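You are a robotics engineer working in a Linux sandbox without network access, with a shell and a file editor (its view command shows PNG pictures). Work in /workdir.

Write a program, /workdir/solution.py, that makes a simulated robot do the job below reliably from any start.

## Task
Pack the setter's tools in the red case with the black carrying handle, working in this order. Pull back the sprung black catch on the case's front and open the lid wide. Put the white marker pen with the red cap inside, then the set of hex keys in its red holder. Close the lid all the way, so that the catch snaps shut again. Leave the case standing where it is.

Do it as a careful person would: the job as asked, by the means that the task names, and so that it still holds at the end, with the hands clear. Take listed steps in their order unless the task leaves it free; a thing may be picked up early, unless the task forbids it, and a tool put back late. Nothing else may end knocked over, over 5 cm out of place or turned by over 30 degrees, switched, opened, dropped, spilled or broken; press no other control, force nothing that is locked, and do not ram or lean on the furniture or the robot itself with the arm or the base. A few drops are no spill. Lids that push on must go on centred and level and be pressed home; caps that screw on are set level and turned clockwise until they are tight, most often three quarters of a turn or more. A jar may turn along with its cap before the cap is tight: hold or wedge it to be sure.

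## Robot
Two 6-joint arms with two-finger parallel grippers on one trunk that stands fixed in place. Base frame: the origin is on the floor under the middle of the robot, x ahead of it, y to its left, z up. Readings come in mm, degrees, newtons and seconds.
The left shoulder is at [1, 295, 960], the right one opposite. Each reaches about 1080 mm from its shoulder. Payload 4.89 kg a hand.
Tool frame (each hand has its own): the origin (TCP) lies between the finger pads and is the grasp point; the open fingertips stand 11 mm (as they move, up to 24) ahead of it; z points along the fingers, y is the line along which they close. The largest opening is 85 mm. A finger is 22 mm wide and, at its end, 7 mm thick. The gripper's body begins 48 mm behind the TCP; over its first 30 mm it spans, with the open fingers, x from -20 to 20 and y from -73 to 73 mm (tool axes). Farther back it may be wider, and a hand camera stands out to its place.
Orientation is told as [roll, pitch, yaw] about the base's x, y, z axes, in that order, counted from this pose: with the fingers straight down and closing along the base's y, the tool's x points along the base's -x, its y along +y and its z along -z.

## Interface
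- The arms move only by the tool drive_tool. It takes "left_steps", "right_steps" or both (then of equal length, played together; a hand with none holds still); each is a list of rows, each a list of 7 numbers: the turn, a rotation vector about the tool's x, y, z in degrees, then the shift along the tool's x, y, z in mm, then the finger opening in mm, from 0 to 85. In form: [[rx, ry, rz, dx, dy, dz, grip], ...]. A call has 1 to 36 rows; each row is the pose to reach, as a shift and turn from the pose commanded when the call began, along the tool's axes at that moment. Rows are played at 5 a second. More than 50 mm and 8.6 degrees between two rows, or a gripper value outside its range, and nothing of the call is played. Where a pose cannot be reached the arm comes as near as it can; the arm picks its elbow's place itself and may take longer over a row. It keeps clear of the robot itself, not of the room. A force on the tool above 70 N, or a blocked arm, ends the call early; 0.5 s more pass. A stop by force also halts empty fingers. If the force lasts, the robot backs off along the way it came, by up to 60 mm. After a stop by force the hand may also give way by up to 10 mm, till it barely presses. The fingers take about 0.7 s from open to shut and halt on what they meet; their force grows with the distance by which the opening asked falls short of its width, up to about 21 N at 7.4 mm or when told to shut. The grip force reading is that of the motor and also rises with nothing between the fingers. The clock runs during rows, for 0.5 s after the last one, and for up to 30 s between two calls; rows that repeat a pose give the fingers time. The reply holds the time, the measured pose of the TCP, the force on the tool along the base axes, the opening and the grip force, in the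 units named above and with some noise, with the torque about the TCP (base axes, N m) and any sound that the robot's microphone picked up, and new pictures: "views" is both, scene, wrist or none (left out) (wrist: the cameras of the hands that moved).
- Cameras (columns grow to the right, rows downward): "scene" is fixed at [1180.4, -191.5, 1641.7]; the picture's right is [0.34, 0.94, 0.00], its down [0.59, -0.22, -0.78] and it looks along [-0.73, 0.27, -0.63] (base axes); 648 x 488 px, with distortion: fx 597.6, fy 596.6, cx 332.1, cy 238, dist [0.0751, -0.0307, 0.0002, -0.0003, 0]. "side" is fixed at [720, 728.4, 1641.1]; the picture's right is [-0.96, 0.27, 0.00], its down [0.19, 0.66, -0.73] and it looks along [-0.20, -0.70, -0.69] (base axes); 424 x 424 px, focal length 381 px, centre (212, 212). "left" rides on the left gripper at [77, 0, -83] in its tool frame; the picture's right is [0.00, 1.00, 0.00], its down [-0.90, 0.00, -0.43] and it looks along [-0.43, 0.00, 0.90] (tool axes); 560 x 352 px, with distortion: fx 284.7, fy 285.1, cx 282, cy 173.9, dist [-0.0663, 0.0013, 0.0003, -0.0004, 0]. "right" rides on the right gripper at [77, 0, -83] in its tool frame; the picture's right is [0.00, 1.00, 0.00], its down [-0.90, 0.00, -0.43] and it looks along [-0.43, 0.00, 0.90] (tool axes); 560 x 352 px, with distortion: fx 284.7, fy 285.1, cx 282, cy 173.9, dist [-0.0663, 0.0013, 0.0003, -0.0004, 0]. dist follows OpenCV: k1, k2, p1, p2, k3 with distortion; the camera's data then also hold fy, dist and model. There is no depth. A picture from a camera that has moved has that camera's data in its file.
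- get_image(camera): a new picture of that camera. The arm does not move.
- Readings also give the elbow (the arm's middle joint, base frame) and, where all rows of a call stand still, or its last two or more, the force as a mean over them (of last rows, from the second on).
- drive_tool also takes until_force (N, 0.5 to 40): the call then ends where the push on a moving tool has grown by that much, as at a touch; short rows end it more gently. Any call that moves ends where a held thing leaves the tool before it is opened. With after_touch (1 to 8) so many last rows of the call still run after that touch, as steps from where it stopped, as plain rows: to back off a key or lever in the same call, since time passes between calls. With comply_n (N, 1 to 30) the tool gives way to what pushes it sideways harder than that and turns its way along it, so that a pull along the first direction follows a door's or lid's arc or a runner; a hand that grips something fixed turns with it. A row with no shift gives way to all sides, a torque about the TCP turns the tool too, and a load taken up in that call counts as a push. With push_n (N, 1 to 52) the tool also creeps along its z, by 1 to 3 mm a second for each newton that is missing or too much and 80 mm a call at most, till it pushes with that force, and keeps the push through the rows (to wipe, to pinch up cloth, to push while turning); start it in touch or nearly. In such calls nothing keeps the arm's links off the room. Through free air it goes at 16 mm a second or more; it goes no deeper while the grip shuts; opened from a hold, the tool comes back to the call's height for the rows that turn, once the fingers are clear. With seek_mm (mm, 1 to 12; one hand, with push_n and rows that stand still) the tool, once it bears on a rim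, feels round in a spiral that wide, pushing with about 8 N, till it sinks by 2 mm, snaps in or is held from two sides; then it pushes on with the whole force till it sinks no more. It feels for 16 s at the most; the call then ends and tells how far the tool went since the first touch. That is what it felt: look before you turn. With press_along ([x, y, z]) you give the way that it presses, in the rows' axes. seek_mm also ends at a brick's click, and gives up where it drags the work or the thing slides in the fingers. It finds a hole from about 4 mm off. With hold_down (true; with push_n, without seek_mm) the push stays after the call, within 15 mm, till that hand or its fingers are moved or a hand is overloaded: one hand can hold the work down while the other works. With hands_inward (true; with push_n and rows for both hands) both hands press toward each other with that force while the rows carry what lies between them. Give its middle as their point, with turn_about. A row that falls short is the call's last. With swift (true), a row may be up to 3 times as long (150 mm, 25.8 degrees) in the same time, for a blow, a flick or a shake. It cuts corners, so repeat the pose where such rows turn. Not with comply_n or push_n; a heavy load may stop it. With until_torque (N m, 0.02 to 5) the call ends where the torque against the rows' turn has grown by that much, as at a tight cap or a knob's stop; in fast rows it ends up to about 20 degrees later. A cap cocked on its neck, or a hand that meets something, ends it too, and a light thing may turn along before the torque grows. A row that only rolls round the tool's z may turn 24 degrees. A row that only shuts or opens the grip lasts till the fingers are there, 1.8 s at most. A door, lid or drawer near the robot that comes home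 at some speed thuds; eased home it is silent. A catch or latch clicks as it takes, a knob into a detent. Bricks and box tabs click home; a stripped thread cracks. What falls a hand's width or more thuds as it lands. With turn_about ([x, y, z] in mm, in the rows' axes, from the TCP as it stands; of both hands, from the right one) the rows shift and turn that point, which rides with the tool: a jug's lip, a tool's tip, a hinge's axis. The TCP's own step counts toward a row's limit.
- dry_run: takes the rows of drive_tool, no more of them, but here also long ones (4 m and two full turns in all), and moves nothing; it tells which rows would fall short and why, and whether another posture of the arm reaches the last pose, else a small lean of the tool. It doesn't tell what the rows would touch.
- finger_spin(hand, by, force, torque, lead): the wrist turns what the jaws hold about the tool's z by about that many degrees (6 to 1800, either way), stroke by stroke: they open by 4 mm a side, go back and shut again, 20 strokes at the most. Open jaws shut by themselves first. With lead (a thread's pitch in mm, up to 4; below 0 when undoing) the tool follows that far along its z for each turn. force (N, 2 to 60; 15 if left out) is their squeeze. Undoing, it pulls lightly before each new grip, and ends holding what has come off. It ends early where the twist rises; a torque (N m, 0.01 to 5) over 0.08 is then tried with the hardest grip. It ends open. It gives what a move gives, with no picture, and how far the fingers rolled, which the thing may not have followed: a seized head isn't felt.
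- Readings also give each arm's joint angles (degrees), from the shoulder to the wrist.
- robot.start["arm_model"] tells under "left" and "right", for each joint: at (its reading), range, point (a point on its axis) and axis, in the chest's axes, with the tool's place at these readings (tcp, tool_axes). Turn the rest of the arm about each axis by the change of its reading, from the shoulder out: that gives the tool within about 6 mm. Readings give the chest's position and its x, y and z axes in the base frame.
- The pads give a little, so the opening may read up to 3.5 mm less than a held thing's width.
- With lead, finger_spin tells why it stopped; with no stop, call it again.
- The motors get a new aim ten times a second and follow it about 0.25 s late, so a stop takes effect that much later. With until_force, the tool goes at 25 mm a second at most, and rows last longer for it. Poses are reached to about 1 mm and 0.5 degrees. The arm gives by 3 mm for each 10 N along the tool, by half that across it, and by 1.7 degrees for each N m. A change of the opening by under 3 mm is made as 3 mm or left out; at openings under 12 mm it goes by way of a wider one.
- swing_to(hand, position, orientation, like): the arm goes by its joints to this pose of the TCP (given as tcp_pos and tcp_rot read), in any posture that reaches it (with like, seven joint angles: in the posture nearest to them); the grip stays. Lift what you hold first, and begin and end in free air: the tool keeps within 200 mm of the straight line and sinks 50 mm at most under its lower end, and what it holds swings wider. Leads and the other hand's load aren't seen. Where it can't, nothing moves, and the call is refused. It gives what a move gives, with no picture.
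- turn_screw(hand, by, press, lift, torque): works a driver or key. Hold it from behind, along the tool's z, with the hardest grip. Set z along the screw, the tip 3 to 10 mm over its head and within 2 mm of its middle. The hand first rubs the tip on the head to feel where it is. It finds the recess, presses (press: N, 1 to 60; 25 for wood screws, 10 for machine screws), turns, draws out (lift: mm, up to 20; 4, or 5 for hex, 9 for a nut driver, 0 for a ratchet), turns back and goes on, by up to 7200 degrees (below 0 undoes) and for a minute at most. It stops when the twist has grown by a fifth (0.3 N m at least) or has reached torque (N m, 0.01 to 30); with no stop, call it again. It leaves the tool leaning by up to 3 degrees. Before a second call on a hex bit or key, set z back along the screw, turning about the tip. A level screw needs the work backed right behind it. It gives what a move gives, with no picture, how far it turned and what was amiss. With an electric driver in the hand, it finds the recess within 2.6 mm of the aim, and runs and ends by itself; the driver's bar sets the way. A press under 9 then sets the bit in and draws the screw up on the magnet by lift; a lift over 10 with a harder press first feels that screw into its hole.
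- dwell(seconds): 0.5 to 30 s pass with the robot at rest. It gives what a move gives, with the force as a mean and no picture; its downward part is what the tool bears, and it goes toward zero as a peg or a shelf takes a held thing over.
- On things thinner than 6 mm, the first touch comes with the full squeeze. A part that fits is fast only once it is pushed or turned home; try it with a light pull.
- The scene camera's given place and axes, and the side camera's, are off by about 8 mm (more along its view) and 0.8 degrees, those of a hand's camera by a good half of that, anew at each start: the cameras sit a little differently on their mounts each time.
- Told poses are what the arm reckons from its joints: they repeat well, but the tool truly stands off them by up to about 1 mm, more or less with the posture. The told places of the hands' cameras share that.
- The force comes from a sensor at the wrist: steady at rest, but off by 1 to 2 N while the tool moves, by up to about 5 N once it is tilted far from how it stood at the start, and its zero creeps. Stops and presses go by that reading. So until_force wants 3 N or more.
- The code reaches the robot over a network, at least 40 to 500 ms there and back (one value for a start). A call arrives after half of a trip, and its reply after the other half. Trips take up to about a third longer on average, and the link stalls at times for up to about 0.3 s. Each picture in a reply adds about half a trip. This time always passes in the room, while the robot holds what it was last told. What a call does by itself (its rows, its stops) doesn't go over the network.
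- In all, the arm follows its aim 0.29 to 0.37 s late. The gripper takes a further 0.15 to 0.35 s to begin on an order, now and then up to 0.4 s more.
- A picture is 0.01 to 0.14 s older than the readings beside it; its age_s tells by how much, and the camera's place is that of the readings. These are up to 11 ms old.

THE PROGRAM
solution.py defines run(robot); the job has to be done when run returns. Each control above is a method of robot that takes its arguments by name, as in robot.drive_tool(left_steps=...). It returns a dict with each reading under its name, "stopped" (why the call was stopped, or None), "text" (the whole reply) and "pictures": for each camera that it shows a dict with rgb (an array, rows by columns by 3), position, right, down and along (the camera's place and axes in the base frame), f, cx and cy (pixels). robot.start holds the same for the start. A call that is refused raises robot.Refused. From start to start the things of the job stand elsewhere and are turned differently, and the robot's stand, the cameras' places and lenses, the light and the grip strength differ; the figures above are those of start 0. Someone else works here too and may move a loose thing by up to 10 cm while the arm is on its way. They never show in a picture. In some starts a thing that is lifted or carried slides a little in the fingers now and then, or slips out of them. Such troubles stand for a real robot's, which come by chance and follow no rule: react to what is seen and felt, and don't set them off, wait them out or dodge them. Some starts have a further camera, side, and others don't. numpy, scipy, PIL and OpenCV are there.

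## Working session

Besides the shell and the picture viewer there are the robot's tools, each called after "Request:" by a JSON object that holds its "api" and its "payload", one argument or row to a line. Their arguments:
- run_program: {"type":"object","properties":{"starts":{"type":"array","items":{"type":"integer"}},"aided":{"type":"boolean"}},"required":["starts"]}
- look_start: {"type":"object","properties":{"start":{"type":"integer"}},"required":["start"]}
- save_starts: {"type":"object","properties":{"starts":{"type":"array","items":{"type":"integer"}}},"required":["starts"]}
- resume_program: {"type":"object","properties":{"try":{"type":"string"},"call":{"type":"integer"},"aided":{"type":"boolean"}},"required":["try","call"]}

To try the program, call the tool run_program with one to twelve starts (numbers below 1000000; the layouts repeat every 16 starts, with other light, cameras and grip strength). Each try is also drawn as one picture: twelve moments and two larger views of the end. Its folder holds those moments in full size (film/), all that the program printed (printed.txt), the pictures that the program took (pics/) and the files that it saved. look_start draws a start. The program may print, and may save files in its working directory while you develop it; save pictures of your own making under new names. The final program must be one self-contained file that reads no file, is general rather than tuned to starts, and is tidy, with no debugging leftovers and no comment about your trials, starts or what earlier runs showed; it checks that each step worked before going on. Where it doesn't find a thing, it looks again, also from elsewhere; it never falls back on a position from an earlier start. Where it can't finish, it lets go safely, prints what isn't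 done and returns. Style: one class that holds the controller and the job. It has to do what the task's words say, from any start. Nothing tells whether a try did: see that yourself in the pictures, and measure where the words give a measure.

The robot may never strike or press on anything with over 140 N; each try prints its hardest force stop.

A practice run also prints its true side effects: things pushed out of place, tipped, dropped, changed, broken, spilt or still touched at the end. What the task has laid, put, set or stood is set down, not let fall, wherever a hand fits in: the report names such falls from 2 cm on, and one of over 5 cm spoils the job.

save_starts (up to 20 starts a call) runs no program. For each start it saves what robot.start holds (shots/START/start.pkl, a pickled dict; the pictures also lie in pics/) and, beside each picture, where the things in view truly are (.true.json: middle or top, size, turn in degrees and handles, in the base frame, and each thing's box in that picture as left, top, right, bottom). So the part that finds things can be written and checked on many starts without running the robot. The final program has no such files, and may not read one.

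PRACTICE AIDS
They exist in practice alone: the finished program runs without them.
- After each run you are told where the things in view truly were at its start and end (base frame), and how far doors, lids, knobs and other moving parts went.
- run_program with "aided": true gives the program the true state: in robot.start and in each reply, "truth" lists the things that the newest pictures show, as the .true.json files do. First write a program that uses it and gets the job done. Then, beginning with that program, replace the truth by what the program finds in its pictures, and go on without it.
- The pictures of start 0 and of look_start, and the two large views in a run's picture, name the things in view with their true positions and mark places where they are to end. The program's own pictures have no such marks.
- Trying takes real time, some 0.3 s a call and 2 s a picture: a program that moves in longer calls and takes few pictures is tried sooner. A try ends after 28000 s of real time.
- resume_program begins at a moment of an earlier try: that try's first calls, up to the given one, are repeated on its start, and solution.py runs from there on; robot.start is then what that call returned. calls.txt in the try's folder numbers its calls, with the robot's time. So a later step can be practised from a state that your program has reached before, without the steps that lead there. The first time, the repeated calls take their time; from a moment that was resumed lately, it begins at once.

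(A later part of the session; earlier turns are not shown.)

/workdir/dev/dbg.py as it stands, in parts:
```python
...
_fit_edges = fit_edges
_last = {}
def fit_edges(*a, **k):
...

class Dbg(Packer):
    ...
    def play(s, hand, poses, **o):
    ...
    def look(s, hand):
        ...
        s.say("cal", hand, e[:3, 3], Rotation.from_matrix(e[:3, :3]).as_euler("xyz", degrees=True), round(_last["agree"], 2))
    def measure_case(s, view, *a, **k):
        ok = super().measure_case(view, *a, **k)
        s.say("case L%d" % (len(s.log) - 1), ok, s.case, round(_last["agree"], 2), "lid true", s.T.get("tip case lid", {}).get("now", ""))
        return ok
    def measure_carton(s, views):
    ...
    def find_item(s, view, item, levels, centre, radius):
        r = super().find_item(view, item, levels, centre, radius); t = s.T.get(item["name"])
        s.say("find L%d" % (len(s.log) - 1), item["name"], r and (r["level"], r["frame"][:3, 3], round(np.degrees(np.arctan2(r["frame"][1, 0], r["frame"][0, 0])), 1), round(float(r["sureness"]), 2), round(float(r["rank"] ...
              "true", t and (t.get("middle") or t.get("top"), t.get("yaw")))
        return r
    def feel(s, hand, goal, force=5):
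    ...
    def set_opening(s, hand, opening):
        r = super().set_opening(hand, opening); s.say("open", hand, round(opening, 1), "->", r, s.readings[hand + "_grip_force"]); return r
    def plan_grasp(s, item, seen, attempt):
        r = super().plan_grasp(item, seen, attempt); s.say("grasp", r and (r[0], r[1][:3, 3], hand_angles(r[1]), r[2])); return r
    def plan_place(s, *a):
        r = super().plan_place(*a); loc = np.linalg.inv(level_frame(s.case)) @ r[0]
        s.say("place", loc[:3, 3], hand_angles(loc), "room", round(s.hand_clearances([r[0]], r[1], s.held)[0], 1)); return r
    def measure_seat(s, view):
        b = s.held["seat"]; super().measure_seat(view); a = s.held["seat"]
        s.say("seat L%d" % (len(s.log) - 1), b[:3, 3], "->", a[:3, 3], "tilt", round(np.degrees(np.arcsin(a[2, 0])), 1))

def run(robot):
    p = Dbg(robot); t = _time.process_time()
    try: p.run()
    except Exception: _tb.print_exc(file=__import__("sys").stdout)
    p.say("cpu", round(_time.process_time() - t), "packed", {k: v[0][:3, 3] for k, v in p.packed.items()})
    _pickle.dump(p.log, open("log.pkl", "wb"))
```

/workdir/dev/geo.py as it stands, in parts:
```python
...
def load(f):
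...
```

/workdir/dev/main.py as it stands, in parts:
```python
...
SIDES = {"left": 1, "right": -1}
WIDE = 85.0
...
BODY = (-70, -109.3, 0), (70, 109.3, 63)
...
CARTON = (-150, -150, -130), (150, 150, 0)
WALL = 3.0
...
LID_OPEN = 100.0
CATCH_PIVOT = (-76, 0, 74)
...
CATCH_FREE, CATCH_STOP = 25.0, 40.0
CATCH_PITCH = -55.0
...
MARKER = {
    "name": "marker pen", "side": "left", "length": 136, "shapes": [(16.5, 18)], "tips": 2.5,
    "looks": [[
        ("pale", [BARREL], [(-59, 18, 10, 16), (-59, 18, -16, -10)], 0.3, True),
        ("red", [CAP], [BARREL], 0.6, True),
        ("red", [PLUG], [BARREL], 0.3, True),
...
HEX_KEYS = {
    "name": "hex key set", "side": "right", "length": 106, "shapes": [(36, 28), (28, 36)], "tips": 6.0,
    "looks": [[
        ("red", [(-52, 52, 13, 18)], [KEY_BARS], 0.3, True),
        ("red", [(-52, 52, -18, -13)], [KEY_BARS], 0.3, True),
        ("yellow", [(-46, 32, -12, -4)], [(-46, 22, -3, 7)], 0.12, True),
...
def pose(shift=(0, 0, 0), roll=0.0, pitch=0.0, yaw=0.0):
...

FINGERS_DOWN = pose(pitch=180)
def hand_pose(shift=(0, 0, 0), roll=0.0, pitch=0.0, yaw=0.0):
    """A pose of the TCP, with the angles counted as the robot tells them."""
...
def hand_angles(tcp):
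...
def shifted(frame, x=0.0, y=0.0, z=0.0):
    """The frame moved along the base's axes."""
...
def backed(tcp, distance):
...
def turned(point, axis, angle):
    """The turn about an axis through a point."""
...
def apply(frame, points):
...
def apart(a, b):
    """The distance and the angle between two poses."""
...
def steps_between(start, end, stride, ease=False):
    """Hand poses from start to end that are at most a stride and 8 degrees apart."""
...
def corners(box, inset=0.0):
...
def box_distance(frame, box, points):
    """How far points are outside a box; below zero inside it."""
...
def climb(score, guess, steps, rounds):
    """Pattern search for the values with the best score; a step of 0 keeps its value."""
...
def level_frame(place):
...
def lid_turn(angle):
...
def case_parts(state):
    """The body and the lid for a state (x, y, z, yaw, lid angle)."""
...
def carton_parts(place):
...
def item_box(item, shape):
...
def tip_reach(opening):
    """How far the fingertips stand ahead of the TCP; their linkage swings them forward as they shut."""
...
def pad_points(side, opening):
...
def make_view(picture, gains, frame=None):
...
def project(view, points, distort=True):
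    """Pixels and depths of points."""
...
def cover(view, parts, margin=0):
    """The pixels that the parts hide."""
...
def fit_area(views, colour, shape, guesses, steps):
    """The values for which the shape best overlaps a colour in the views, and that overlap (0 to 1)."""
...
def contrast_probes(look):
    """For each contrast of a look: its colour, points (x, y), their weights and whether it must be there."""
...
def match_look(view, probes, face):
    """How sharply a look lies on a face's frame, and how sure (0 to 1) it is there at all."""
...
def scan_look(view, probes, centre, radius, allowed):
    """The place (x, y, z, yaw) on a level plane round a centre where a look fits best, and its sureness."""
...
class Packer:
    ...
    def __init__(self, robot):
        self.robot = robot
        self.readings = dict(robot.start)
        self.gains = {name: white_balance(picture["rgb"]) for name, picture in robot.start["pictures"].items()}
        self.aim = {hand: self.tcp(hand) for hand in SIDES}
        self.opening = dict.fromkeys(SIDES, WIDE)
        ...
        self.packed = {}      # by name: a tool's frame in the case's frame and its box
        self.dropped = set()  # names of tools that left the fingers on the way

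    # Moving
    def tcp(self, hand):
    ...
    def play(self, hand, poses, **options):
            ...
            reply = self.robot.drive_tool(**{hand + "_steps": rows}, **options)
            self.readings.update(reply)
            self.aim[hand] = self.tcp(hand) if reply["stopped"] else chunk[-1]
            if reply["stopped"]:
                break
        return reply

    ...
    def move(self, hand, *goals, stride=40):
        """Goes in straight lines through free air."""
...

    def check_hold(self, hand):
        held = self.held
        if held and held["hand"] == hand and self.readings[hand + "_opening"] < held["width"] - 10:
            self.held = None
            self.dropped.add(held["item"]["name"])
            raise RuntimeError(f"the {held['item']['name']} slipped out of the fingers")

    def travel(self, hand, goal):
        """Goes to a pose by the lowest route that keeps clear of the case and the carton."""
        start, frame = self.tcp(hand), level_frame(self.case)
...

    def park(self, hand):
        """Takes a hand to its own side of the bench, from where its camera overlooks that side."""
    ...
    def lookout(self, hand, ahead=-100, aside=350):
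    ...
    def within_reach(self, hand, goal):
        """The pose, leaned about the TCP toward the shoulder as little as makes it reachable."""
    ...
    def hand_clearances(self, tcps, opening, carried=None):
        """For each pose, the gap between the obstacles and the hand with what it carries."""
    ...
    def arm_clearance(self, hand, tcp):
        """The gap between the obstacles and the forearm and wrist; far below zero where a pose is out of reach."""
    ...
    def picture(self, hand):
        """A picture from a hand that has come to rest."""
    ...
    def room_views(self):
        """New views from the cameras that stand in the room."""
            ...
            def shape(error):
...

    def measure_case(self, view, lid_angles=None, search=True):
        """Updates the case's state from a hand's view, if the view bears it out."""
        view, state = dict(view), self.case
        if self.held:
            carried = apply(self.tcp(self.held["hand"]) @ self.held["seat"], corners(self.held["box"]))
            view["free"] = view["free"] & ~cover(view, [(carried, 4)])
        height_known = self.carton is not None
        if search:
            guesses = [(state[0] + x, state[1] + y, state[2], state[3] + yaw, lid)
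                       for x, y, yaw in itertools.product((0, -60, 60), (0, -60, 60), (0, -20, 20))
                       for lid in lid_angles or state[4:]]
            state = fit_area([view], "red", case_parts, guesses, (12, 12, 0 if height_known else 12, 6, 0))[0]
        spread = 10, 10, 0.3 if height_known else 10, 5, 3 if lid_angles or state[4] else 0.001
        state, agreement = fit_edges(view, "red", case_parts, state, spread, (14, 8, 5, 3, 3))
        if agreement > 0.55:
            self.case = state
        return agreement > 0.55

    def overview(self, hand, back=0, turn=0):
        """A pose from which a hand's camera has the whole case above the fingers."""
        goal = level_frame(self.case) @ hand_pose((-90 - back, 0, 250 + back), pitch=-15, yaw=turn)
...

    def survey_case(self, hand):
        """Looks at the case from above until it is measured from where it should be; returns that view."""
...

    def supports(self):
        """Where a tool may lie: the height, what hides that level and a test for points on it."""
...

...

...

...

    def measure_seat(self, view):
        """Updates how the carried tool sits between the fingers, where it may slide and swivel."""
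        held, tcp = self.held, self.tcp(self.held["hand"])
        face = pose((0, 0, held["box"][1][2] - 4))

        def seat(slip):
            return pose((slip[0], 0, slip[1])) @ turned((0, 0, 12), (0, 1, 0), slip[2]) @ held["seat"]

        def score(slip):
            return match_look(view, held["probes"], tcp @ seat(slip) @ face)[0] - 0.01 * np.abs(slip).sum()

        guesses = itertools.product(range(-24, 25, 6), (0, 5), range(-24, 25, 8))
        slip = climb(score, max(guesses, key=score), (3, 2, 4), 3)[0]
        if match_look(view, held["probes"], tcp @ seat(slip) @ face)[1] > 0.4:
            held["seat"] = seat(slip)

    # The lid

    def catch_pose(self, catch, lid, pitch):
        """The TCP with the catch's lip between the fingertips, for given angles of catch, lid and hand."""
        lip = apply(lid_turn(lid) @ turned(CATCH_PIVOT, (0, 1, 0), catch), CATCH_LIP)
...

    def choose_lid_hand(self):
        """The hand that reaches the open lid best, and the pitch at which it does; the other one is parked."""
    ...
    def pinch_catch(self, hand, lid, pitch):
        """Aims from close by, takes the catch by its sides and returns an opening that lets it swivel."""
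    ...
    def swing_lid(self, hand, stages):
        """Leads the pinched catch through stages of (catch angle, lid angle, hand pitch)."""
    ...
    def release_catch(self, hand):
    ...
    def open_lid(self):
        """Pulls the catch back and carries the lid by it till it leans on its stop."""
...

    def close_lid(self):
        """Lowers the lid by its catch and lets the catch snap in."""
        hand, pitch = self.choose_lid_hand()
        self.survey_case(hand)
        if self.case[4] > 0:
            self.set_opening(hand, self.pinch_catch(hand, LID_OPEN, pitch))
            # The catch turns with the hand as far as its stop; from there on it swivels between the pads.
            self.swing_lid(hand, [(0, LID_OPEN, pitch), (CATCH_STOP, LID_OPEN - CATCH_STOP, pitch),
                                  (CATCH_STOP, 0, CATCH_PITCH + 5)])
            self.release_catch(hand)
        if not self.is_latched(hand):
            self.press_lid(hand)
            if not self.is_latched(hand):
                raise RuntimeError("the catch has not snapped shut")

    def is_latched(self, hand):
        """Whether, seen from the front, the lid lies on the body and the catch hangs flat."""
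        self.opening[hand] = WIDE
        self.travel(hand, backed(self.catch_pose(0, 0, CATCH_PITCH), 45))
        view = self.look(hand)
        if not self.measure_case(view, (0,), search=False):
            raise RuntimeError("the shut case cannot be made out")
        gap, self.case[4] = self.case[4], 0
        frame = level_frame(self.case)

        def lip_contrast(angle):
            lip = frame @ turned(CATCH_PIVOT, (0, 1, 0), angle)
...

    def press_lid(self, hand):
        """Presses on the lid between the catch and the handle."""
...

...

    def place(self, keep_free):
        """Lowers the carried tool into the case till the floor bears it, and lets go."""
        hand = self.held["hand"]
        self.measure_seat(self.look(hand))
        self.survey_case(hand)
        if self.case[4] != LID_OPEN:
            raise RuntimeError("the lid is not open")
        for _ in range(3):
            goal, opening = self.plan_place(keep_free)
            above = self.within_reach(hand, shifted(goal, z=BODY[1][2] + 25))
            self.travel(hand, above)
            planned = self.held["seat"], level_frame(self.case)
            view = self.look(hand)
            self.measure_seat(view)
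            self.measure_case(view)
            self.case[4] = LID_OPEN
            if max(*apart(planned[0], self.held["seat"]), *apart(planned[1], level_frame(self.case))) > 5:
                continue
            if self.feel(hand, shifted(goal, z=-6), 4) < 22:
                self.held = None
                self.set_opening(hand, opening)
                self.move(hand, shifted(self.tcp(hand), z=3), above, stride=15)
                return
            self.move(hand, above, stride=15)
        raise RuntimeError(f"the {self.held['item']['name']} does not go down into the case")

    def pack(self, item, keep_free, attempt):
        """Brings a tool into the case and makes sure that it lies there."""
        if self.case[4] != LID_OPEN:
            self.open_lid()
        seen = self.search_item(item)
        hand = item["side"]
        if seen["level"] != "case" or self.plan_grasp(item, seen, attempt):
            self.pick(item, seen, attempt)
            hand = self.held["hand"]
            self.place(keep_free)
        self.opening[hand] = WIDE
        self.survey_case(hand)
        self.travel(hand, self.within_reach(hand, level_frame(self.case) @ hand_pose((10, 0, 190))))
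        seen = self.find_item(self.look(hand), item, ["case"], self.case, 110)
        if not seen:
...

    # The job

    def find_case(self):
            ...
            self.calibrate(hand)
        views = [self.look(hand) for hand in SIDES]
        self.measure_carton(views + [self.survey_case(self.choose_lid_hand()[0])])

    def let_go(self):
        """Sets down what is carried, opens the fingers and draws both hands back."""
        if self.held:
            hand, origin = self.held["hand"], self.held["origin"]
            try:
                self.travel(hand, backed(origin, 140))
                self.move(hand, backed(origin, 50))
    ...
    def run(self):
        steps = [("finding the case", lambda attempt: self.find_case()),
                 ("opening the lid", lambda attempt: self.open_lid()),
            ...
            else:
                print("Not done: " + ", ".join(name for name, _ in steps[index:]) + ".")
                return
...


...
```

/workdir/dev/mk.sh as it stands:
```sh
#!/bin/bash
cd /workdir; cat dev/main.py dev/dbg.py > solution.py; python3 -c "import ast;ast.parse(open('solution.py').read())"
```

View /workdir/view/m.png

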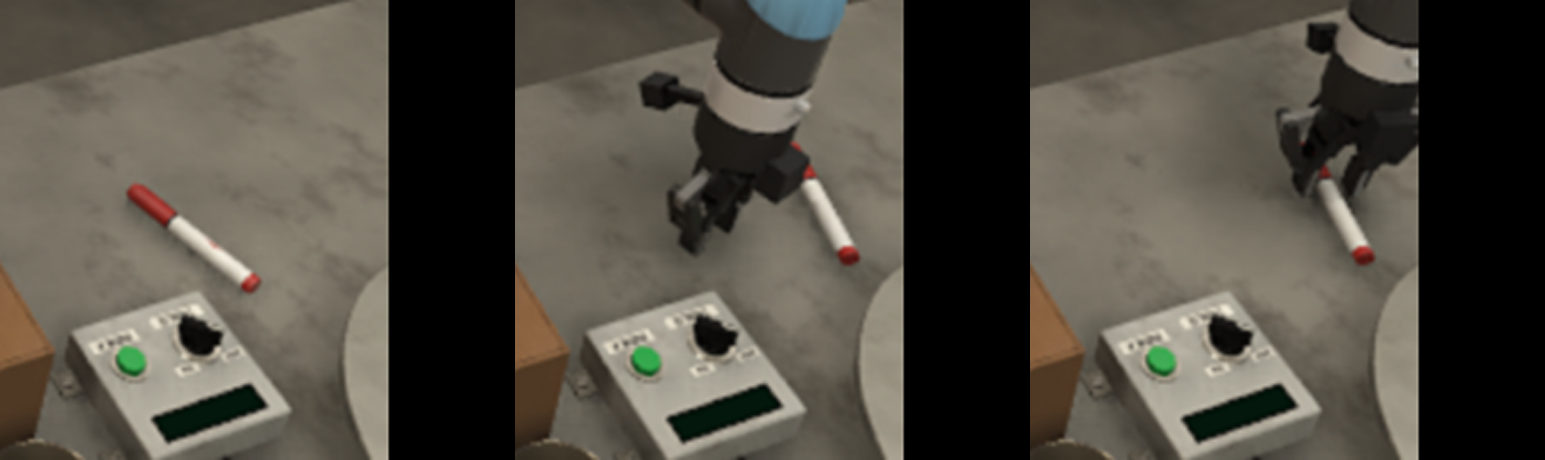

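```bash
cd /workdir; cat > solution.py <<'EOF'
def run(robot):
    r = robot.dwell(seconds=1)
    print(r["text"])
EOF
```

```text
(no output)
```

Request:
{"api": "resume_program", "payload": {
  "try": "008_start0",
  "call": 63
}}

```text
start 0: the program ran to its end; ended at 168 s after 1 calls; force stops 0; side effects: none; picture: runs/009_start0/film.png
truly, at the start (base frame, mm): tip case lid middle [632.0, 13.0, 1026.0], turned to -0.0 degrees (shut 0.0, open 100.0); marker pen middle [669.0, 386.0, 829.0], turned -163.0 degrees; welding tip case middle [633.0, 12.0, 983.0], turned -128.0 degrees; hex key set middle [469.0, -300.0, 834.0], turned -154.0 degrees; tip case catch middle [570.0, 61.0, 1003.0], turned to -0.0 degrees (shut 0.0, open 40.0)
truly, at the end (base frame, mm): tip case lid middle [710.0, -46.0, 1084.0], turned to 100.0 degrees (shut 0.0, open 100.0); marker pen middle [599.0, 9.0, 963.0], turned 32.0 degrees; welding tip case middle [631.0, 13.0, 983.0], turned -127.0 degrees; hex key set middle [469.0, -300.0, 834.0], turned -154.0 degrees; tip case catch middle [703.0, -41.0, 1165.0], turned to -0.0 degrees (shut 0.0, open 40.0); round table power switch middle [781.0, 302.0, 872.0], turned to 0.0 degrees (shut 0.0, open 90.0); round table index button middle [781.0, 241.0, 865.0], slid to -0.0 (shut 0.0, open 4.0)
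truly, parts that move: tip case lid turns from 0 (shut) to 100 (open) degrees: -0 at the start, -0 to 100 on the way, 100 at the end; tip case catch turns from 0 (shut) to 40 (open) degrees: -0 at the start, -0 to -0 on the way, -0 at the end; round table power switch turns from 0 (shut) to 90 (open) degrees: 0 at the start, 0 to 0 on the way, 0 at the end; round table index button slides from 0 (shut) to 4 (open) mm: -0 at the start, -0 to -0 on the way, -0 at the end; gauge plunger slides from 0 (shut) to 70 (open) mm: 0 at the start, 0 to 0 on the way, 0 at the end; small round table turns from 0 (shut) to 360 (open) degrees: -0 at the start, -0 to -0 on the way, -0 at the end; scale power button slides from 0 (shut) to 4 (open) mm: -0 at the start, -0 to -0 on the way, -0 at the end
time_s: 167.6
left_tcp_pos: [531.0, 356.6, 1200.8]
left_tcp_rot: [-0.2, -0.1, -0.1]
left_wrist_force: [0.1, -0.1, -0.3]
left_mean force: [0.21, -0.07, -0.17]
left_wrist_torque: [0.01, 0.04, 0.0]
left_opening: 85.3
left_grip_force: 0.0
left_joint angles: [-8.8, -4.4, 0.0, 85.7, 81.4, 89.8, -8.9]
left_elbow: [29.1, 408.0, 1384.0]
right_tcp_pos: [534.7, -341.8, 1200.3]
right_tcp_rot: [0.1, 0.0, 0.0]
right_wrist_force: [0.2, -0.1, 0.3]
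right_mean force: [0.2, -0.04, 0.26]
right_wrist_torque: [-0.01, 0.03, 0.0]
right_opening: 85.3
right_grip_force: 0.1
right_joint angles: [-6.9, -3.4, 0.0, 84.9, 81.4, 89.9, -6.9]
right_elbow: [35.0, -410.1, 1384.1]
chest position: [-0.1, -0.0, 959.9]
chest axes: [[1.0, 0.0, 0.0], [0.0, 1.0, 0.0], [0.0, 0.0, 1.0]]
```

```bash
cd /workdir; cat > dev/e6.py <<'EOF'

def run(robot):
    p = Dbg(robot); h = "left"
    p.case = np.array([631, 13, 950, -37, 100.]); p.carton = np.array([650, 0, 950, 0.])
    for along in (0, 15, 0, 15, -8, 0):
        p.opening[h] = 40; p.picture(h); t = p.T["marker pen"]; c = np.array(t["centre"], float)
        fr = pose(c, yaw=t["yaw"]); yaw = (t["yaw"] + 90) % 180 - 90
        goal = hand_pose(apply(fr, (along, 0, 0)), yaw=yaw); goal[2, 3] = 820 + 2.5 + tip_reach(16.5)
        p.move(h, backed(goal, 50)); p.feel(h, goal); w = p.set_opening(h, 0)
        print("along", along, "width", w)
        for k, (d, yw) in enumerate([((0, 0, 30), 0), ((-80, 0, 40), 40), ((-60, -60, 40), -30), ((0, 0, 40), 0)] * 2):
            g = hand_pose(goal[:3, 3] + d, yaw=yaw + yw)
            r = p.play(h, steps_between(p.tcp(h), g, 28, True) + [g], views="wrist"); t = p.T["marker pen"]
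            print("   ", k, r["left_opening"], apply(np.linalg.inv(p.tcp(h)), t["centre"]), t["tilt"], r["stopped"])
            if r["left_opening"] < 8: break
        else:
            p.feel(h, goal)
        p.set_opening(h, 40); p.move(h, backed(p.tcp(h), 90))
EOF
cat dev/main.py dev/dbg.py dev/e6.py > solution.py
```

```text
(no output)
```

Request:
{"api": "resume_program", "payload": {
  "try": "008_start0",
  "call": 50,
  "aided": true
}}

```text
start 0: the program ran to its end; ended at 300 s after 68 calls; force stops 0; side effects: none; picture: runs/010_start0/film.png
truly, at the start (base frame, mm): tip case lid middle [632.0, 13.0, 1026.0], turned to -0.0 degrees (shut 0.0, open 100.0); marker pen middle [669.0, 386.0, 829.0], turned -163.0 degrees; welding tip case middle [633.0, 12.0, 983.0], turned -128.0 degrees; hex key set middle [469.0, -300.0, 834.0], turned -154.0 degrees; tip case catch middle [570.0, 61.0, 1003.0], turned to -0.0 degrees (shut 0.0, open 40.0)
truly, at the end (base frame, mm): tip case lid middle [713.0, -45.0, 1084.0], turned to 100.0 degrees (shut 0.0, open 100.0); marker pen middle [549.0, 492.0, 830.0], turned -156.0 degrees; welding tip case middle [634.0, 14.0, 983.0], turned -127.0 degrees; hex key set middle [469.0, -300.0, 834.0], turned -154.0 degrees; steel flange middle [837.0, 525.0, 891.0], turned -90.0 degrees; round table power switch middle [781.0, 302.0, 872.0], turned to 0.0 degrees (shut 0.0, open 90.0); round table index button middle [781.0, 241.0, 865.0], slid to -0.0 (shut 0.0, open 4.0); tip case catch middle [706.0, -40.0, 1165.0], turned to -0.0 degrees (shut 0.0, open 40.0); small round table middle [965.0, 525.0, 882.0], turned to -0.0 degrees (shut 0.0, open 360.0)
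truly, parts that move: tip case lid turns from 0 (shut) to 100 (open) degrees: -0 at the start, -0 to 100 on the way, 100 at the end; tip case catch turns from 0 (shut) to 40 (open) degrees: -0 at the start, -0 to -0 on the way, -0 at the end; round table power switch turns from 0 (shut) to 90 (open) degrees: 0 at the start, 0 to 0 on the way, 0 at the end; round table index button slides from 0 (shut) to 4 (open) mm: -0 at the start, -0 to -0 on the way, -0 at the end; gauge plunger slides from 0 (shut) to 70 (open) mm: 0 at the start, 0 to 0 on the way, 0 at the end; small round table turns from 0 (shut) to 360 (open) degrees: -0 at the start, -0 to -0 on the way, -0 at the end; scale power button slides from 0 (shut) to 4 (open) mm: -0 at the start, -0 to -0 on the way, -0 at the end
ow the measured one
[161s c13] open left 40 -> 39.9 0.0
[170s c17] feel left 0.3 None [0.0, -0.2, -0.3]
[173s c18] open left 0 -> 19.9 21.3
along 15 width 19.9
    0 19.9 [-15.    0.2  18.5] 1 None
    1 19.9 [-15.2   0.2  18.2] 1 None
    2 19.9 [-15.5   0.7  19. ] 1 None
    3 19.9 [-15.2   0.8  18.8] 1 None
    4 19.9 [-15.5   0.2  18.6] 1 None
[188s c24] STOP stopped in row 9 (left hand): the held thing left the tool; the commanded pose is now the measured one
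    5 0.0 [-6.   4.1 58.6] 18 stopped in row 9 (left hand): the held thing left the tool; the commanded pose is now the measured one
[191s c25] open left 40 -> 39.9 0.1
[200s c29] feel left 0.7 None [0.1, 0.4, 0.2]
[203s c30] open left 0 -> 16.4 20.7
along 0 width 16.4
    0 16.4 [ 0.7  1.1 17.5] 18 None
    1 16.4 [ 0.8  1.1 18.6] 18 None
    2 16.4 [ 1.5  0.9 18. ] 18 None
[214s c34] STOP stopped in row 7 (left hand): the held thing left the tool; the commanded pose is now the measured one
    3 0.0 [-1.1  1.1 58.3] 18 stopped in row 7 (left hand): the held thing left the tool; the commanded pose is now the measured one
[217s c35] open left 40 -> 39.9 0.1
[226s c39] feel left 0.3 None [-0.2, -0.1, 0.4]
[228s c40] open left 0 -> 18.9 20.6
along 15 width 18.9
[230s c41] STOP stopped in row 5 (left hand): the held thing left the tool; the commanded pose is now the measured one
    0 0.0 [-10.2  -1.2  47.3] 54 stopped in row 5 (left hand): the held thing left the tool; the commanded pose is now the measured one
[233s c42] open left 40 -> 39.9 0.1
[242s c46] feel left 0.7 None [0.2, 0.2, 0.4]
[244s c47] open left 0 -> 16.8 20.8
along -8 width 16.8
    0 16.8 [ 6.9  0.9 17.3] 56 None
    1 16.8 [ 7.6  0.8 18. ] 56 None
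    2 16.8 [ 7.2  0.7 18.1] 56 None
[255s c51] STOP stopped in row 7 (left hand): the held thing left the tool; the commanded pose is now the measured one
    3 0.0 [ 7.7 -0.2 57.9] 36 stopped in row 7 (left hand): the held thing left the tool; the commanded pose is now the measured one
[258s c52] open left 40 -> 39.9 0.0
[268s c56] feel left 0.5 None [-0.2, 0.1, 0.3]
[270s c57] open left 0 -> 16.8 21.4
along 0 width 16.8
    0 16.8 [ 0.2  0.9 17.5] 39 None
    1 16.8 [ 0.4  0.3 17.5] 39 None
    2 16.8 [ 0.9  0.6 17.1] 39 None
    3 16.8 [ 0.   0.7 17.2] 39 None
    4 16.8 [-0.   0.6 17.7] 39 None
    5 16.8 [ 0.8  0.9 17.3] 39 None
    6 16.8 [ 0.9  1.1 17.7] 39 None
    7 16.8 [ 0.5  0.9 17.9] 39 None
[296s c66] feel left 0.8 None [0.4, 0.6, 0.5]
[298s c67] open left 40 -> 40.3 0.0
```

```bash
cd /workdir; cat runs/010_start0/printed.txt
```

```text
[134s c3] feel left 0.5 None [-0.1, -0.2, 0.3]
[136s c4] open left 0 -> 16.8 20.6
along 0 width 16.8
    0 16.8 [ 0.4  0.7 19.5] 53 None
    1 16.8 [ 0.2  0.3 19.8] 52 None
    2 16.8 [ 0.5  1.7 19.4] 53 None
    3 16.8 [ 0.4  1.2 19.9] 52 None
    4 16.8 [ 0.4  1.5 19.5] 52 None
    5 16.8 [ 0.3  1.1 20.1] 53 None
    6 16.8 [ 0.3  0.8 19.6] 53 None
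[158s c12] STOP stopped in row 6 (left hand): the held thing left the tool; the commanded pose is now the measured one
    7 0.0 [ 15.8 -35.8  59.2] 1 stopped in row 6 (left hand): the held thing left the tool; the commanded pose is now the measured one
[161s c13] open left 40 -> 39.9 0.0
[170s c17] feel left 0.3 None [0.0, -0.2, -0.3]
[173s c18] open left 0 -> 19.9 21.3
along 15 width 19.9
    0 19.9 [-15.    0.2  18.5] 1 None
    1 19.9 [-15.2   0.2  18.2] 1 None
    2 19.9 [-15.5   0.7  19. ] 1 None
    3 19.9 [-15.2   0.8  18.8] 1 None
    4 19.9 [-15.5   0.2  18.6] 1 None
[188s c24] STOP stopped in row 9 (left hand): the held thing left the tool; the commanded pose is now the measured one
    5 0.0 [-6.   4.1 58.6] 18 stopped in row 9 (left hand): the held thing left the tool; the commanded pose is now the measured one
[191s c25] open left 40 -> 39.9 0.1
[200s c29] feel left 0.7 None [0.1, 0.4, 0.2]
[203s c30] open left 0 -> 16.4 20.7
along 0 width 16.4
    0 16.4 [ 0.7  1.1 17.5] 18 None
    1 16.4 [ 0.8  1.1 18.6] 18 None
    2 16.4 [ 1.5  0.9 18. ] 18 None
[214s c34] STOP stopped in row 7 (left hand): the held thing left the tool; the commanded pose is now the measured one
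    3 0.0 [-1.1  1.1 58.3] 18 stopped in row 7 (left hand): the held thing left the tool; the commanded pose is now the measured one
[217s c35] open left 40 -> 39.9 0.1
[226s c39] feel left 0.3 None [-0.2, -0.1, 0.4]
[228s c40] open left 0 -> 18.9 20.6
along 15 width 18.9
[230s c41] STOP stopped in row 5 (left hand): the held thing left the tool; the commanded pose is now the measured one
    0 0.0 [-10.2  -1.2  47.3] 54 stopped in row 5 (left hand): the held thing left the tool; the commanded pose is now the measured one
[233s c42] open left 40 -> 39.9 0.1
[242s c46] feel left 0.7 None [0.2, 0.2, 0.4]
[244s c47] open left 0 -> 16.8 20.8
along -8 width 16.8
    0 16.8 [ 6.9  0.9 17.3] 56 None
    1 16.8 [ 7.6  0.8 18. ] 56 None
    2 16.8 [ 7.2  0.7 18.1] 56 None
[255s c51] STOP stopped in row 7 (left hand): the held thing left the tool; the commanded pose is now the measured one
    3 0.0 [ 7.7 -0.2 57.9] 36 stopped in row 7 (left hand): the held thing left the tool; the commanded pose is now the measured one
[258s c52] open left 40 -> 39.9 0.0
[268s c56] feel left 0.5 None [-0.2, 0.1, 0.3]
[270s c57] open left 0 -> 16.8 21.4
along 0 width 16.8
    0 16.8 [ 0.2  0.9 17.5] 39 None
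    1 16.8 [ 0.4  0.3 17.5] 39 None
    2 16.8 [ 0.9  0.6 17.1] 39 None
    3 16.8 [ 0.   0.7 17.2] 39 None
    4 16.8 [-0.   0.6 17.7] 39 None
    5 16.8 [ 0.8  0.9 17.3] 39 None
    6 16.8 [ 0.9  1.1 17.7] 39 None
    7 16.8 [ 0.5  0.9 17.9] 39 None
[296s c66] feel left 0.8 None [0.4, 0.6, 0.5]
[298s c67] open left 40 -> 40.3 0.0
```

```bash
cd /workdir; cat > dev/t2.py <<'EOF'
import sys,pickle; sys.path.insert(0,'dev')
from main import *
np.set_printoptions(precision=1,suppress=True,linewidth=150)
L=pickle.load(open('runs/008_start0/log.pkl','rb'))
ims=[]
for i,case in ((4,[632.9,13.7,949.7,-37.1,0]),(46,[630.4,16.9,949.8,-35.8,0]),(44,[633.2,12.9,951.4,-36.1,100.5]),(16,[630.8,13.6,951.3,-36.1,100])):
    e=L[i]; v=make_view(e['pic'],e['gains'],e['tcp']@e['mount']); fr=level_frame(case)@lid_turn(case[4])
    s=3; im=cv2.resize(np.ascontiguousarray(np.clip(e['pic']['rgb'][...,::-1]*1.6,0,255).astype(np.uint8)),None,fx=s,fy=s,interpolation=cv2.INTER_CUBIC)
    for a,c in ((0,(0,255,0)),(10,(0,255,255)),(20,(255,255,0))):
        for q in project(v,apply(fr@turned(CATCH_PIVOT,(0,1,0),a),[(-89,y,42) for y in (-14,0,14)]))[0]: cv2.circle(im,tuple(np.int32((q+.5)*s)),2,c,-1)
    c=np.int32(project(v,apply(fr,[(-80,0,55)]))[0][0]*s); x0=int(np.clip(c[0]-300,0,im.shape[1]-600)); y0=int(np.clip(c[1]-220,0,im.shape[0]-440))
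    ims.append(im[y0:y0+440,x0:x0+600])
cv2.imwrite('view/m.png',np.vstack([np.hstack(ims[:2]),np.hstack(ims[2:])]))
EOF
python3 dev/t2.py
```

```text
(no output)
```

View /workdir/view/m.png

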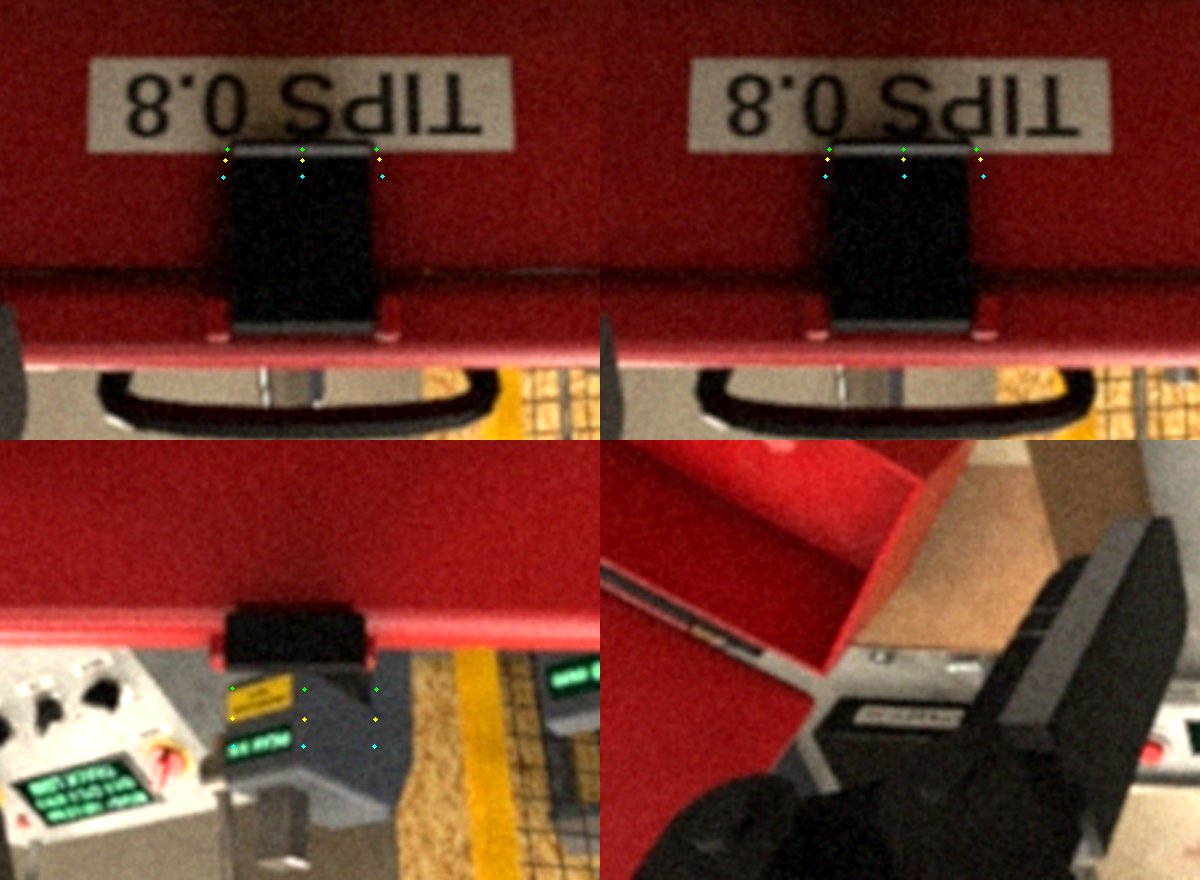

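```bash
cd /workdir; cp dev/main.py dev/main_v1.py; python3 - <<'EOF'
import re
s=open('dev/main.py').read()
def rep(a,b,n=1):
    global s
    assert s.count(a)==n,(s.count(a),a)
    s=s.replace(a,b)
def block(start,end,new):
    global s
    i=s.index(start); j=s.index(end,i); s=s[:i]+new+s[j:]
rep('''"shapes": [(16.5, 18)], "tips": 2.5,''','''"shapes": [(16.5, 18)],
    "grips": (2, -6, -16, -28), "tips": 1.5,''')
rep('''"shapes": [(36, 28), (28, 36)], "tips": 6.0,''','''"shapes": [(36, 28), (28, 36)],
    "grips": (0, -8, 8, -18, 18, -28, 28), "tips": 4.0,''')
rep('''        self.dropped = set()  # names of tools that left the fingers on the way
''','''        self.dropped = {}     # by name: where a tool left the fingers on the way
        self.misses = 0       # grasps that failed
        self.clicked = False
''')
rep('''            self.readings.update(reply)
''','''            self.readings.update(reply)
            self.clicked |= "click" in reply["text"]
''')
block('    def check_hold','    def travel','''    def check_hold(self, hand):
        held = self.held
        if held and held["hand"] == hand and (self.readings[hand + "_opening"] < held["width"] - 8
                                              or "left the tool" in (self.readings["stopped"] or "")):
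            self.held = None
            self.dropped[held["item"]["name"]] = self.tcp(hand)[:3, 3]
            raise RuntimeError(f"the {held['item']['name']} slipped out of the fingers")

''')
block('    def measure_case','    def overview','''    def measure_case(self, view, lid_angles=None, search=True):
        """Updates the case's state from a hand's view, if the view bears it out."""
        view, state = dict(view), self.case
        if self.held:
            carried = apply(self.tcp(self.held["hand"]) @ self.held["seat"], corners(self.held["box"]))
            view["free"] = view["free"] & ~cover(view, [(carried, 4)])
        height_known = self.carton is not None
        if search:
            guesses = [(state[0] + x, state[1] + y, state[2], state[3] + yaw, lid)
                       for x, y, yaw in itertools.product((0, -60, 60), (0, -60, 60), (0, -20, 20))
                       for lid in lid_angles or state[4:]]
            state = fit_area([view], "red", case_parts, guesses, (12, 12, 0 if height_known else 12, 6, 0))[0]
        lid_free = lid_angles or 0 < state[4] < LID_OPEN
        spread = 10, 10, 0.001 if height_known else 10, 5, 3 if lid_free else 0.001
        state, agreement = fit_edges(view, "red", case_parts, state, spread, (14, 8, 5, 3, 3))
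        if agreement > 0.55:
            self.case = state if lid_free else np.append(state[:4], self.case[4])
        return agreement > 0.55

''')
block('    def supports','    def measure_seat','''    def look_inside(self, hand):
        """A view from straight above the open case."""
        self.opening[hand] = WIDE
        self.survey_case(hand)
        self.travel(hand, self.within_reach(hand, level_frame(self.case) @ hand_pose((10, 0, 190))))
        return self.look(hand)

    def support(self, level, view):
        """For a level that a tool may lie on: its height, the pixels that show it and a test for points on it."""
        frame, carton = level_frame(self.case), level_frame(self.carton)
        body, lid = case_parts(self.case)

        def off(place, box, points):
            return box_distance(place, ((*box[0][:2], -1000), (*box[1][:2], 1000)), points)

        if level == "case":
            mouth = cover(view, [(apply(frame, corners(BODY)[1::2]), 0)])
            return self.case[2] + WALL, mouth, lambda points: off(frame, BODY, points) < -8
        if level == "carton":
            return (self.case[2], ~cover(view, [body, lid], 2),
                    lambda points: (off(carton, CARTON, points) < 0) & (off(frame, BODY, points) > 0))
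        return (self.case[2] + CARTON[0][2], ~cover(view, [body, lid, *carton_parts(self.carton)], 2),
                lambda points: off(carton, CARTON, points) > 0)

    def find_item(self, view, item, levels, centre, radius):
        """The likeliest sighting of a tool within a radius, or None."""
        sightings = []
        for level, shape in itertools.product(levels, range(len(item["shapes"]))):
            if shape and (item["name"] not in self.dropped or level == "case"):
                continue
            floor, shown, allowed = self.support(level, view)
            box, probes = item_box(item, shape), contrast_probes(item["looks"][shape])
            masked = {**view, "free": view["free"] & shown}
            face = floor + 2 * box[1][2] - 4
            place, sureness = scan_look(masked, probes, np.append(centre[:2], face), radius, allowed)
            if sureness > 0.3:
                place = climb(lambda trial: match_look(view, probes, level_frame(trial))[0], place, (2, 2, 0, 3), 3)[0]
                sharpness, sureness = match_look(view, probes, level_frame(place))
                place[2] = floor + box[1][2]
                sightings.append({"frame": level_frame(place), "box": box, "probes": probes, "level": level,
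                                  "floor": floor, "sureness": sureness, "rank": sureness * sharpness})
        return max((seen for seen in sightings if seen["sureness"] > 0.5), key=lambda seen: seen["rank"], default=None)

    def search_item(self, item):
        """Looks for a tool from more and more places."""
        own = item["side"]
        other, = set(SIDES) - {own}
        places = [(own, (-100, 350)), (own, None), (own, (40, 270)), (own, (-230, 270)), (own, (-40, 560)),
                  (other, (-100, 350)), (other, (-230, 270)), (other, (40, 270))]
        if np.linalg.norm(self.dropped.get(item["name"], np.full(2, np.inf))[:2] - self.case[:2]) < 170:
            places.insert(0, places.pop(1))
        for hand, place in places:
            self.park(*set(SIDES) - {hand})
            if place:
                self.travel(hand, self.lookout(hand, *place))
                view, levels = self.look(hand), ("bench", "carton")
            else:
                view, levels = self.look_inside(hand), ("bench", "carton", "case")
            seen = self.find_item(view, item, levels, self.tcp(hand)[:3, 3] + (60, 0, 0), 330)
            if seen:
                return seen
        for view in self.room_views():
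            seen = self.find_item(view, item, ("bench", "carton"), self.case, 700)
            if seen:
                return seen
        raise RuntimeError(f"the {item['name']} is nowhere to be seen")

''')
block('    def measure_seat','    # The lid','''    def measure_seat(self, view):
        """Updates how the carried tool sits between the fingers, where it may slide and swivel, if it is seen."""
        held, tcp = self.held, self.tcp(self.held["hand"])
        face = pose((0, 0, held["box"][1][2] - 4))

        def seat(slip):
            return pose((slip[0], 0, slip[1])) @ turned((0, 0, 12), (0, 1, 0), slip[2]) @ held["seat"]

        def score(slip):
            return (match_look(view, held["probes"], tcp @ seat(slip) @ face)[0]
                    - np.abs(slip) @ (0.01, 0.04, 0.02))

        guesses = itertools.product(range(-24, 25, 6), (0, 5), range(-24, 25, 8))
        slip = climb(score, max(guesses, key=score), (3, 2, 4), 3)[0]
        seen = match_look(view, held["probes"], tcp @ seat(slip) @ face)[1] > 0.4
        if seen:
            held["seat"] = seat(slip)
        return seen

''')
block('    def close_lid','    def press_lid','''    def close_lid(self):
        """Lowers the lid by its catch and lets the catch snap in."""
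        hand, pitch = self.choose_lid_hand()
        self.survey_case(hand)
        self.clicked = False
        if self.case[4] > 0:
            self.set_opening(hand, self.pinch_catch(hand, LID_OPEN, pitch))
            # The catch turns with the hand as far as its stop; from there on it swivels between the pads.
            self.swing_lid(hand, [(0, LID_OPEN, pitch), (CATCH_STOP, LID_OPEN - CATCH_STOP, pitch),
                                  (CATCH_STOP, 0, CATCH_PITCH + 5)])
            self.release_catch(hand)
        if not (self.is_shut(hand) and self.clicked):
            self.press_lid(hand)
            if not self.is_shut(hand):
                raise RuntimeError("the lid does not go all the way down")

    def is_shut(self, hand):
        """Whether, seen from the front, the lid lies on the body."""
        self.opening[hand] = WIDE
        self.travel(hand, backed(self.catch_pose(0, 0, CATCH_PITCH), 45))
        if not self.measure_case(self.look(hand), (0,), search=False):
            raise RuntimeError("the shut case cannot be made out")
        gap, self.case[4] = self.case[4], 0
        return gap < 1.2

''')
block('    def plan_grasp','    def plan_place','''    def plan_grasp(self, item, seen):
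        """The hand, pose and opening that take a tool across its middle with the most room."""
        width, middle = 2 * seen["box"][1][1], seen["frame"][:3, 3]
        hand = "left" if middle[1] > 0 else "right"
        hand = hand if seen["level"] == "bench" else item["side"]
        heading = np.degrees(np.arctan2(seen["frame"][1, 0], seen["frame"][0, 0]))
        yaws = [yaw for yaw in (heading + np.array([0, 180]) + 180) % 360 - 180 if abs(yaw) < 135]
        wanted, plans = item["grips"][self.misses // 2 % 3], []
        for yaw, roll, pitch, along, slack in itertools.product(
                yaws, (0, -8, 8, -16, 16), (0, -12, 12), item["grips"], (22, 10)):
            tcp = hand_pose(apply(seen["frame"], (along, 0, 0)), roll, pitch, yaw)
            sink = min((apply(tcp, pad_points(side, opening))[:, 2].min() - seen["floor"] - item["tips"]) / -tcp[2, 2]
                       for side in (-1, 1) for opening in (width, width + slack))
            tcp = backed(tcp, -sink)
            room = self.hand_clearances([backed(tcp, back) for back in range(0, 200, 25)], width + slack).min()
            cost = 0.4 * abs(roll) + 0.3 * abs(pitch) + 0.3 * abs(along - wanted) + 0.02 * abs(yaw) - 0.2 * slack
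            plans.append((min(room, 10) + 0.3 * min(room, 25) - cost, room, tcp, width + slack))
        for _, room, tcp, opening in sorted(plans, key=lambda plan: -plan[0]):
            if room > 2 and all(self.arm_clearance(hand, backed(tcp, back)) > 5 for back in (0, 70, 140)):
                return hand, tcp, opening
        return None

    def pick(self, item, seen):
        """Closes in on a tool, looking again on the way, and grips it."""
        for back in (140, 70, 70, 70, 70):
            plan = self.plan_grasp(item, seen)
            if plan is None:
                raise RuntimeError(f"there is no room to take the {item['name']}")
            hand, goal, opening = plan
            self.opening[hand] = opening
            if back < 140 and max(apart(self.tcp(hand), backed(goal, back))) < 6:
                break
            self.park(*set(SIDES) - {hand})
            self.travel(hand, backed(goal, back))
            seen = self.find_item(self.look(hand), item, [seen["level"]], goal[:3, 3], 130)
            if not seen:
                raise RuntimeError(f"the {item['name']} is no longer where it was")
        self.move(hand, backed(goal, 55), stride=10)
        # The fingertips feel for what the tool lies on and rise from there to their height.
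        rise = apply(goal, pad_points(1, opening) * [[[1, 1, 1]], [[1, -1, 1]]])[..., 2].min() - seen["floor"]
        self.misses += 1
        if self.feel(hand, backed(goal, -rise - 3)) > 8:
            raise RuntimeError(f"the fingers met something above the {item['name']}")
        goal = backed(self.tcp(hand), rise)
        self.move(hand, goal)
        width = self.set_opening(hand, 0)
        if min(abs(width - shape[0]) for shape in item["shapes"]) > 4:
            raise RuntimeError(f"the fingers shut to {width:.0f} mm, not on the {item['name']}")
        lying = np.linalg.inv(goal) @ seen["frame"]
        ends = np.sign(-lying[0, 0])
        seat = (pose((lying[0, 3], 0, lying[2, 3]), pitch=np.degrees(np.arcsin(ends * lying[2, 0])))
                @ FINGERS_DOWN @ pose(yaw=90 - 90 * ends))
        self.held = {**seen, "item": item, "hand": hand, "width": width, "seat": seat, "origin": goal}
        if not self.measure_seat(self.look(hand)) or apart(seat, self.held["seat"])[0] > 12:
            self.held = None
            raise RuntimeError(f"the {item['name']} sits badly in the fingers")
        self.misses -= 1

''')
block('    def place(self','    # The job','''    def place(self, keep_free):
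        """Lifts the gripped tool, lowers it into the case till the floor bears it, and lets go."""
        hand = self.held["hand"]
        goal, opening = self.plan_place(keep_free)
        self.move(hand, backed(self.held["origin"], 140 if self.held["level"] == "bench" else 85), stride=25)
        for _ in range(4):
            above = self.within_reach(hand, shifted(goal, z=BODY[1][2] + 20))
            self.travel(hand, above)
            planned = self.held["seat"], level_frame(self.case)
            view = self.look(hand)
            if not self.measure_seat(view):
                raise RuntimeError(f"the {self.held['item']['name']} has turned in the fingers")
            if not (self.measure_case(view, search=False) or self.measure_case(view)):
                self.survey_case(hand)
            if self.case[4] != LID_OPEN:
                raise RuntimeError("the lid is not open")
            if max(*apart(planned[0], self.held["seat"]), *apart(planned[1], level_frame(self.case))) < 6:
                if self.feel(hand, shifted(goal, z=-8), 4) < 24:
                    self.held = None
                    self.set_opening(hand, opening)
                    self.move(hand, shifted(self.tcp(hand), z=3), above, stride=15)
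                    return
                self.move(hand, above, stride=15)
            goal, opening = self.plan_place(keep_free)
        raise RuntimeError(f"the {self.held['item']['name']} does not go down into the case")

    def pack(self, item, keep_free):
        """Brings a tool into the case and makes sure that it lies there."""
        if self.case[4] != LID_OPEN:
            self.open_lid()
        seen = self.search_item(item)
        hand = item["side"]
        if seen["level"] != "case" or self.plan_grasp(item, seen):
            self.pick(item, seen)
            hand = self.held["hand"]
            self.place(keep_free)
        seen = self.find_item(self.look_inside(hand), item, ["case"], self.case, 110)
        if not seen:
            self.dropped[item["name"]] = self.case[:3]
            raise RuntimeError(f"the {item['name']} is not seen in the case")
        self.packed[item["name"]] = np.linalg.inv(level_frame(self.case)) @ seen["frame"], seen["box"]

''')
rep('''        views = [self.look(hand) for hand in SIDES]
        self.measure_carton(views + [self.survey_case(self.choose_lid_hand()[0])])
''','''        views = [self.look(hand) for hand in SIDES]
        hand = self.choose_lid_hand()[0]
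        views.append(self.survey_case(hand))
        # The height shows best from the front.
        self.travel(hand, backed(self.catch_pose(0, 0, CATCH_PITCH), 60))
        if not self.measure_case(self.look(hand), search=False):
            raise RuntimeError("the case's front cannot be made out")
        self.measure_carton(views)
''')
block('        steps = [("finding','                    break\n                except','''        steps = [("finding the case", self.find_case, 4),
                 ("opening the lid", self.open_lid, 6),
                 ("packing the marker pen", lambda: self.pack(MARKER, keep_free=True), 16),
                 ("packing the hex key set", lambda: self.pack(HEX_KEYS, keep_free=False), 16),
                 ("closing the lid", self.close_lid, 6),
                 ("clearing the hands", lambda: [self.park(hand) for hand in SIDES], 3)]
        for index, (name, step, tries) in enumerate(steps):
            self.misses = 0
            for _ in range(tries):
                try:
                    step()
''')
rep('name for name, _ in steps[index:]','name for name, *_ in steps[index:]')
open('dev/main.py','w').write(s)
d=open('dev/dbg.py').read()
d=d.replace('def plan_grasp(s, item, seen, attempt):','def plan_grasp(s, item, seen):').replace('super().plan_grasp(item, seen, attempt)','super().plan_grasp(item, seen)')
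d=d.replace('b = s.held["seat"]; super().measure_seat(view);','b = s.held["seat"]; r = super().measure_seat(view);').replace('''"tilt", round(np.degrees(np.arcsin(a[2, 0])), 1))''','''"tilt", round(np.degrees(np.arcsin(a[2, 0])), 1), r, "true", s.T.get(s.held["item"]["name"]) and apply(np.linalg.inv(s.tcp(s.held["hand"])), s.T[s.held["item"]["name"]]["centre"])); return r''')
d=d.replace('(t.get("middle") or t.get("top"), t.get("yaw"))','(t.get("centre"), t.get("yaw"))').replace('round(np.degrees(np.arctan2(r["frame"][1, 0], r["frame"][0, 0])), 1)','round(float(np.degrees(np.arctan2(r["frame"][1, 0], r["frame"][0, 0]))), 1)').replace('hand_angles(r[1]), r[2])','hand_angles(r[1]), float(r[2]))')
d=d.replace('''    _pickle.dump(p.log''','''    print(" " * 1300 + "\\n" + "; ".join(_troubles)[-600:])
    _pickle.dump(p.log''')
d=d.replace('_last = {}','''_last = {}; _troubles = []; _print = print
def print(*a, **k):
    if a and isinstance(a[0], str) and a[0].startswith(("Trouble", "Done", "Not done", "Cannot")): _troubles.append(a[0].replace("Trouble ", ""))
    _print(*a, **k)''').replace('" " * 1300 + "\\n" + ','')
open('dev/dbg.py','w').write(d)
EOF
dev/mk.sh
```

```text
(no output)
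```

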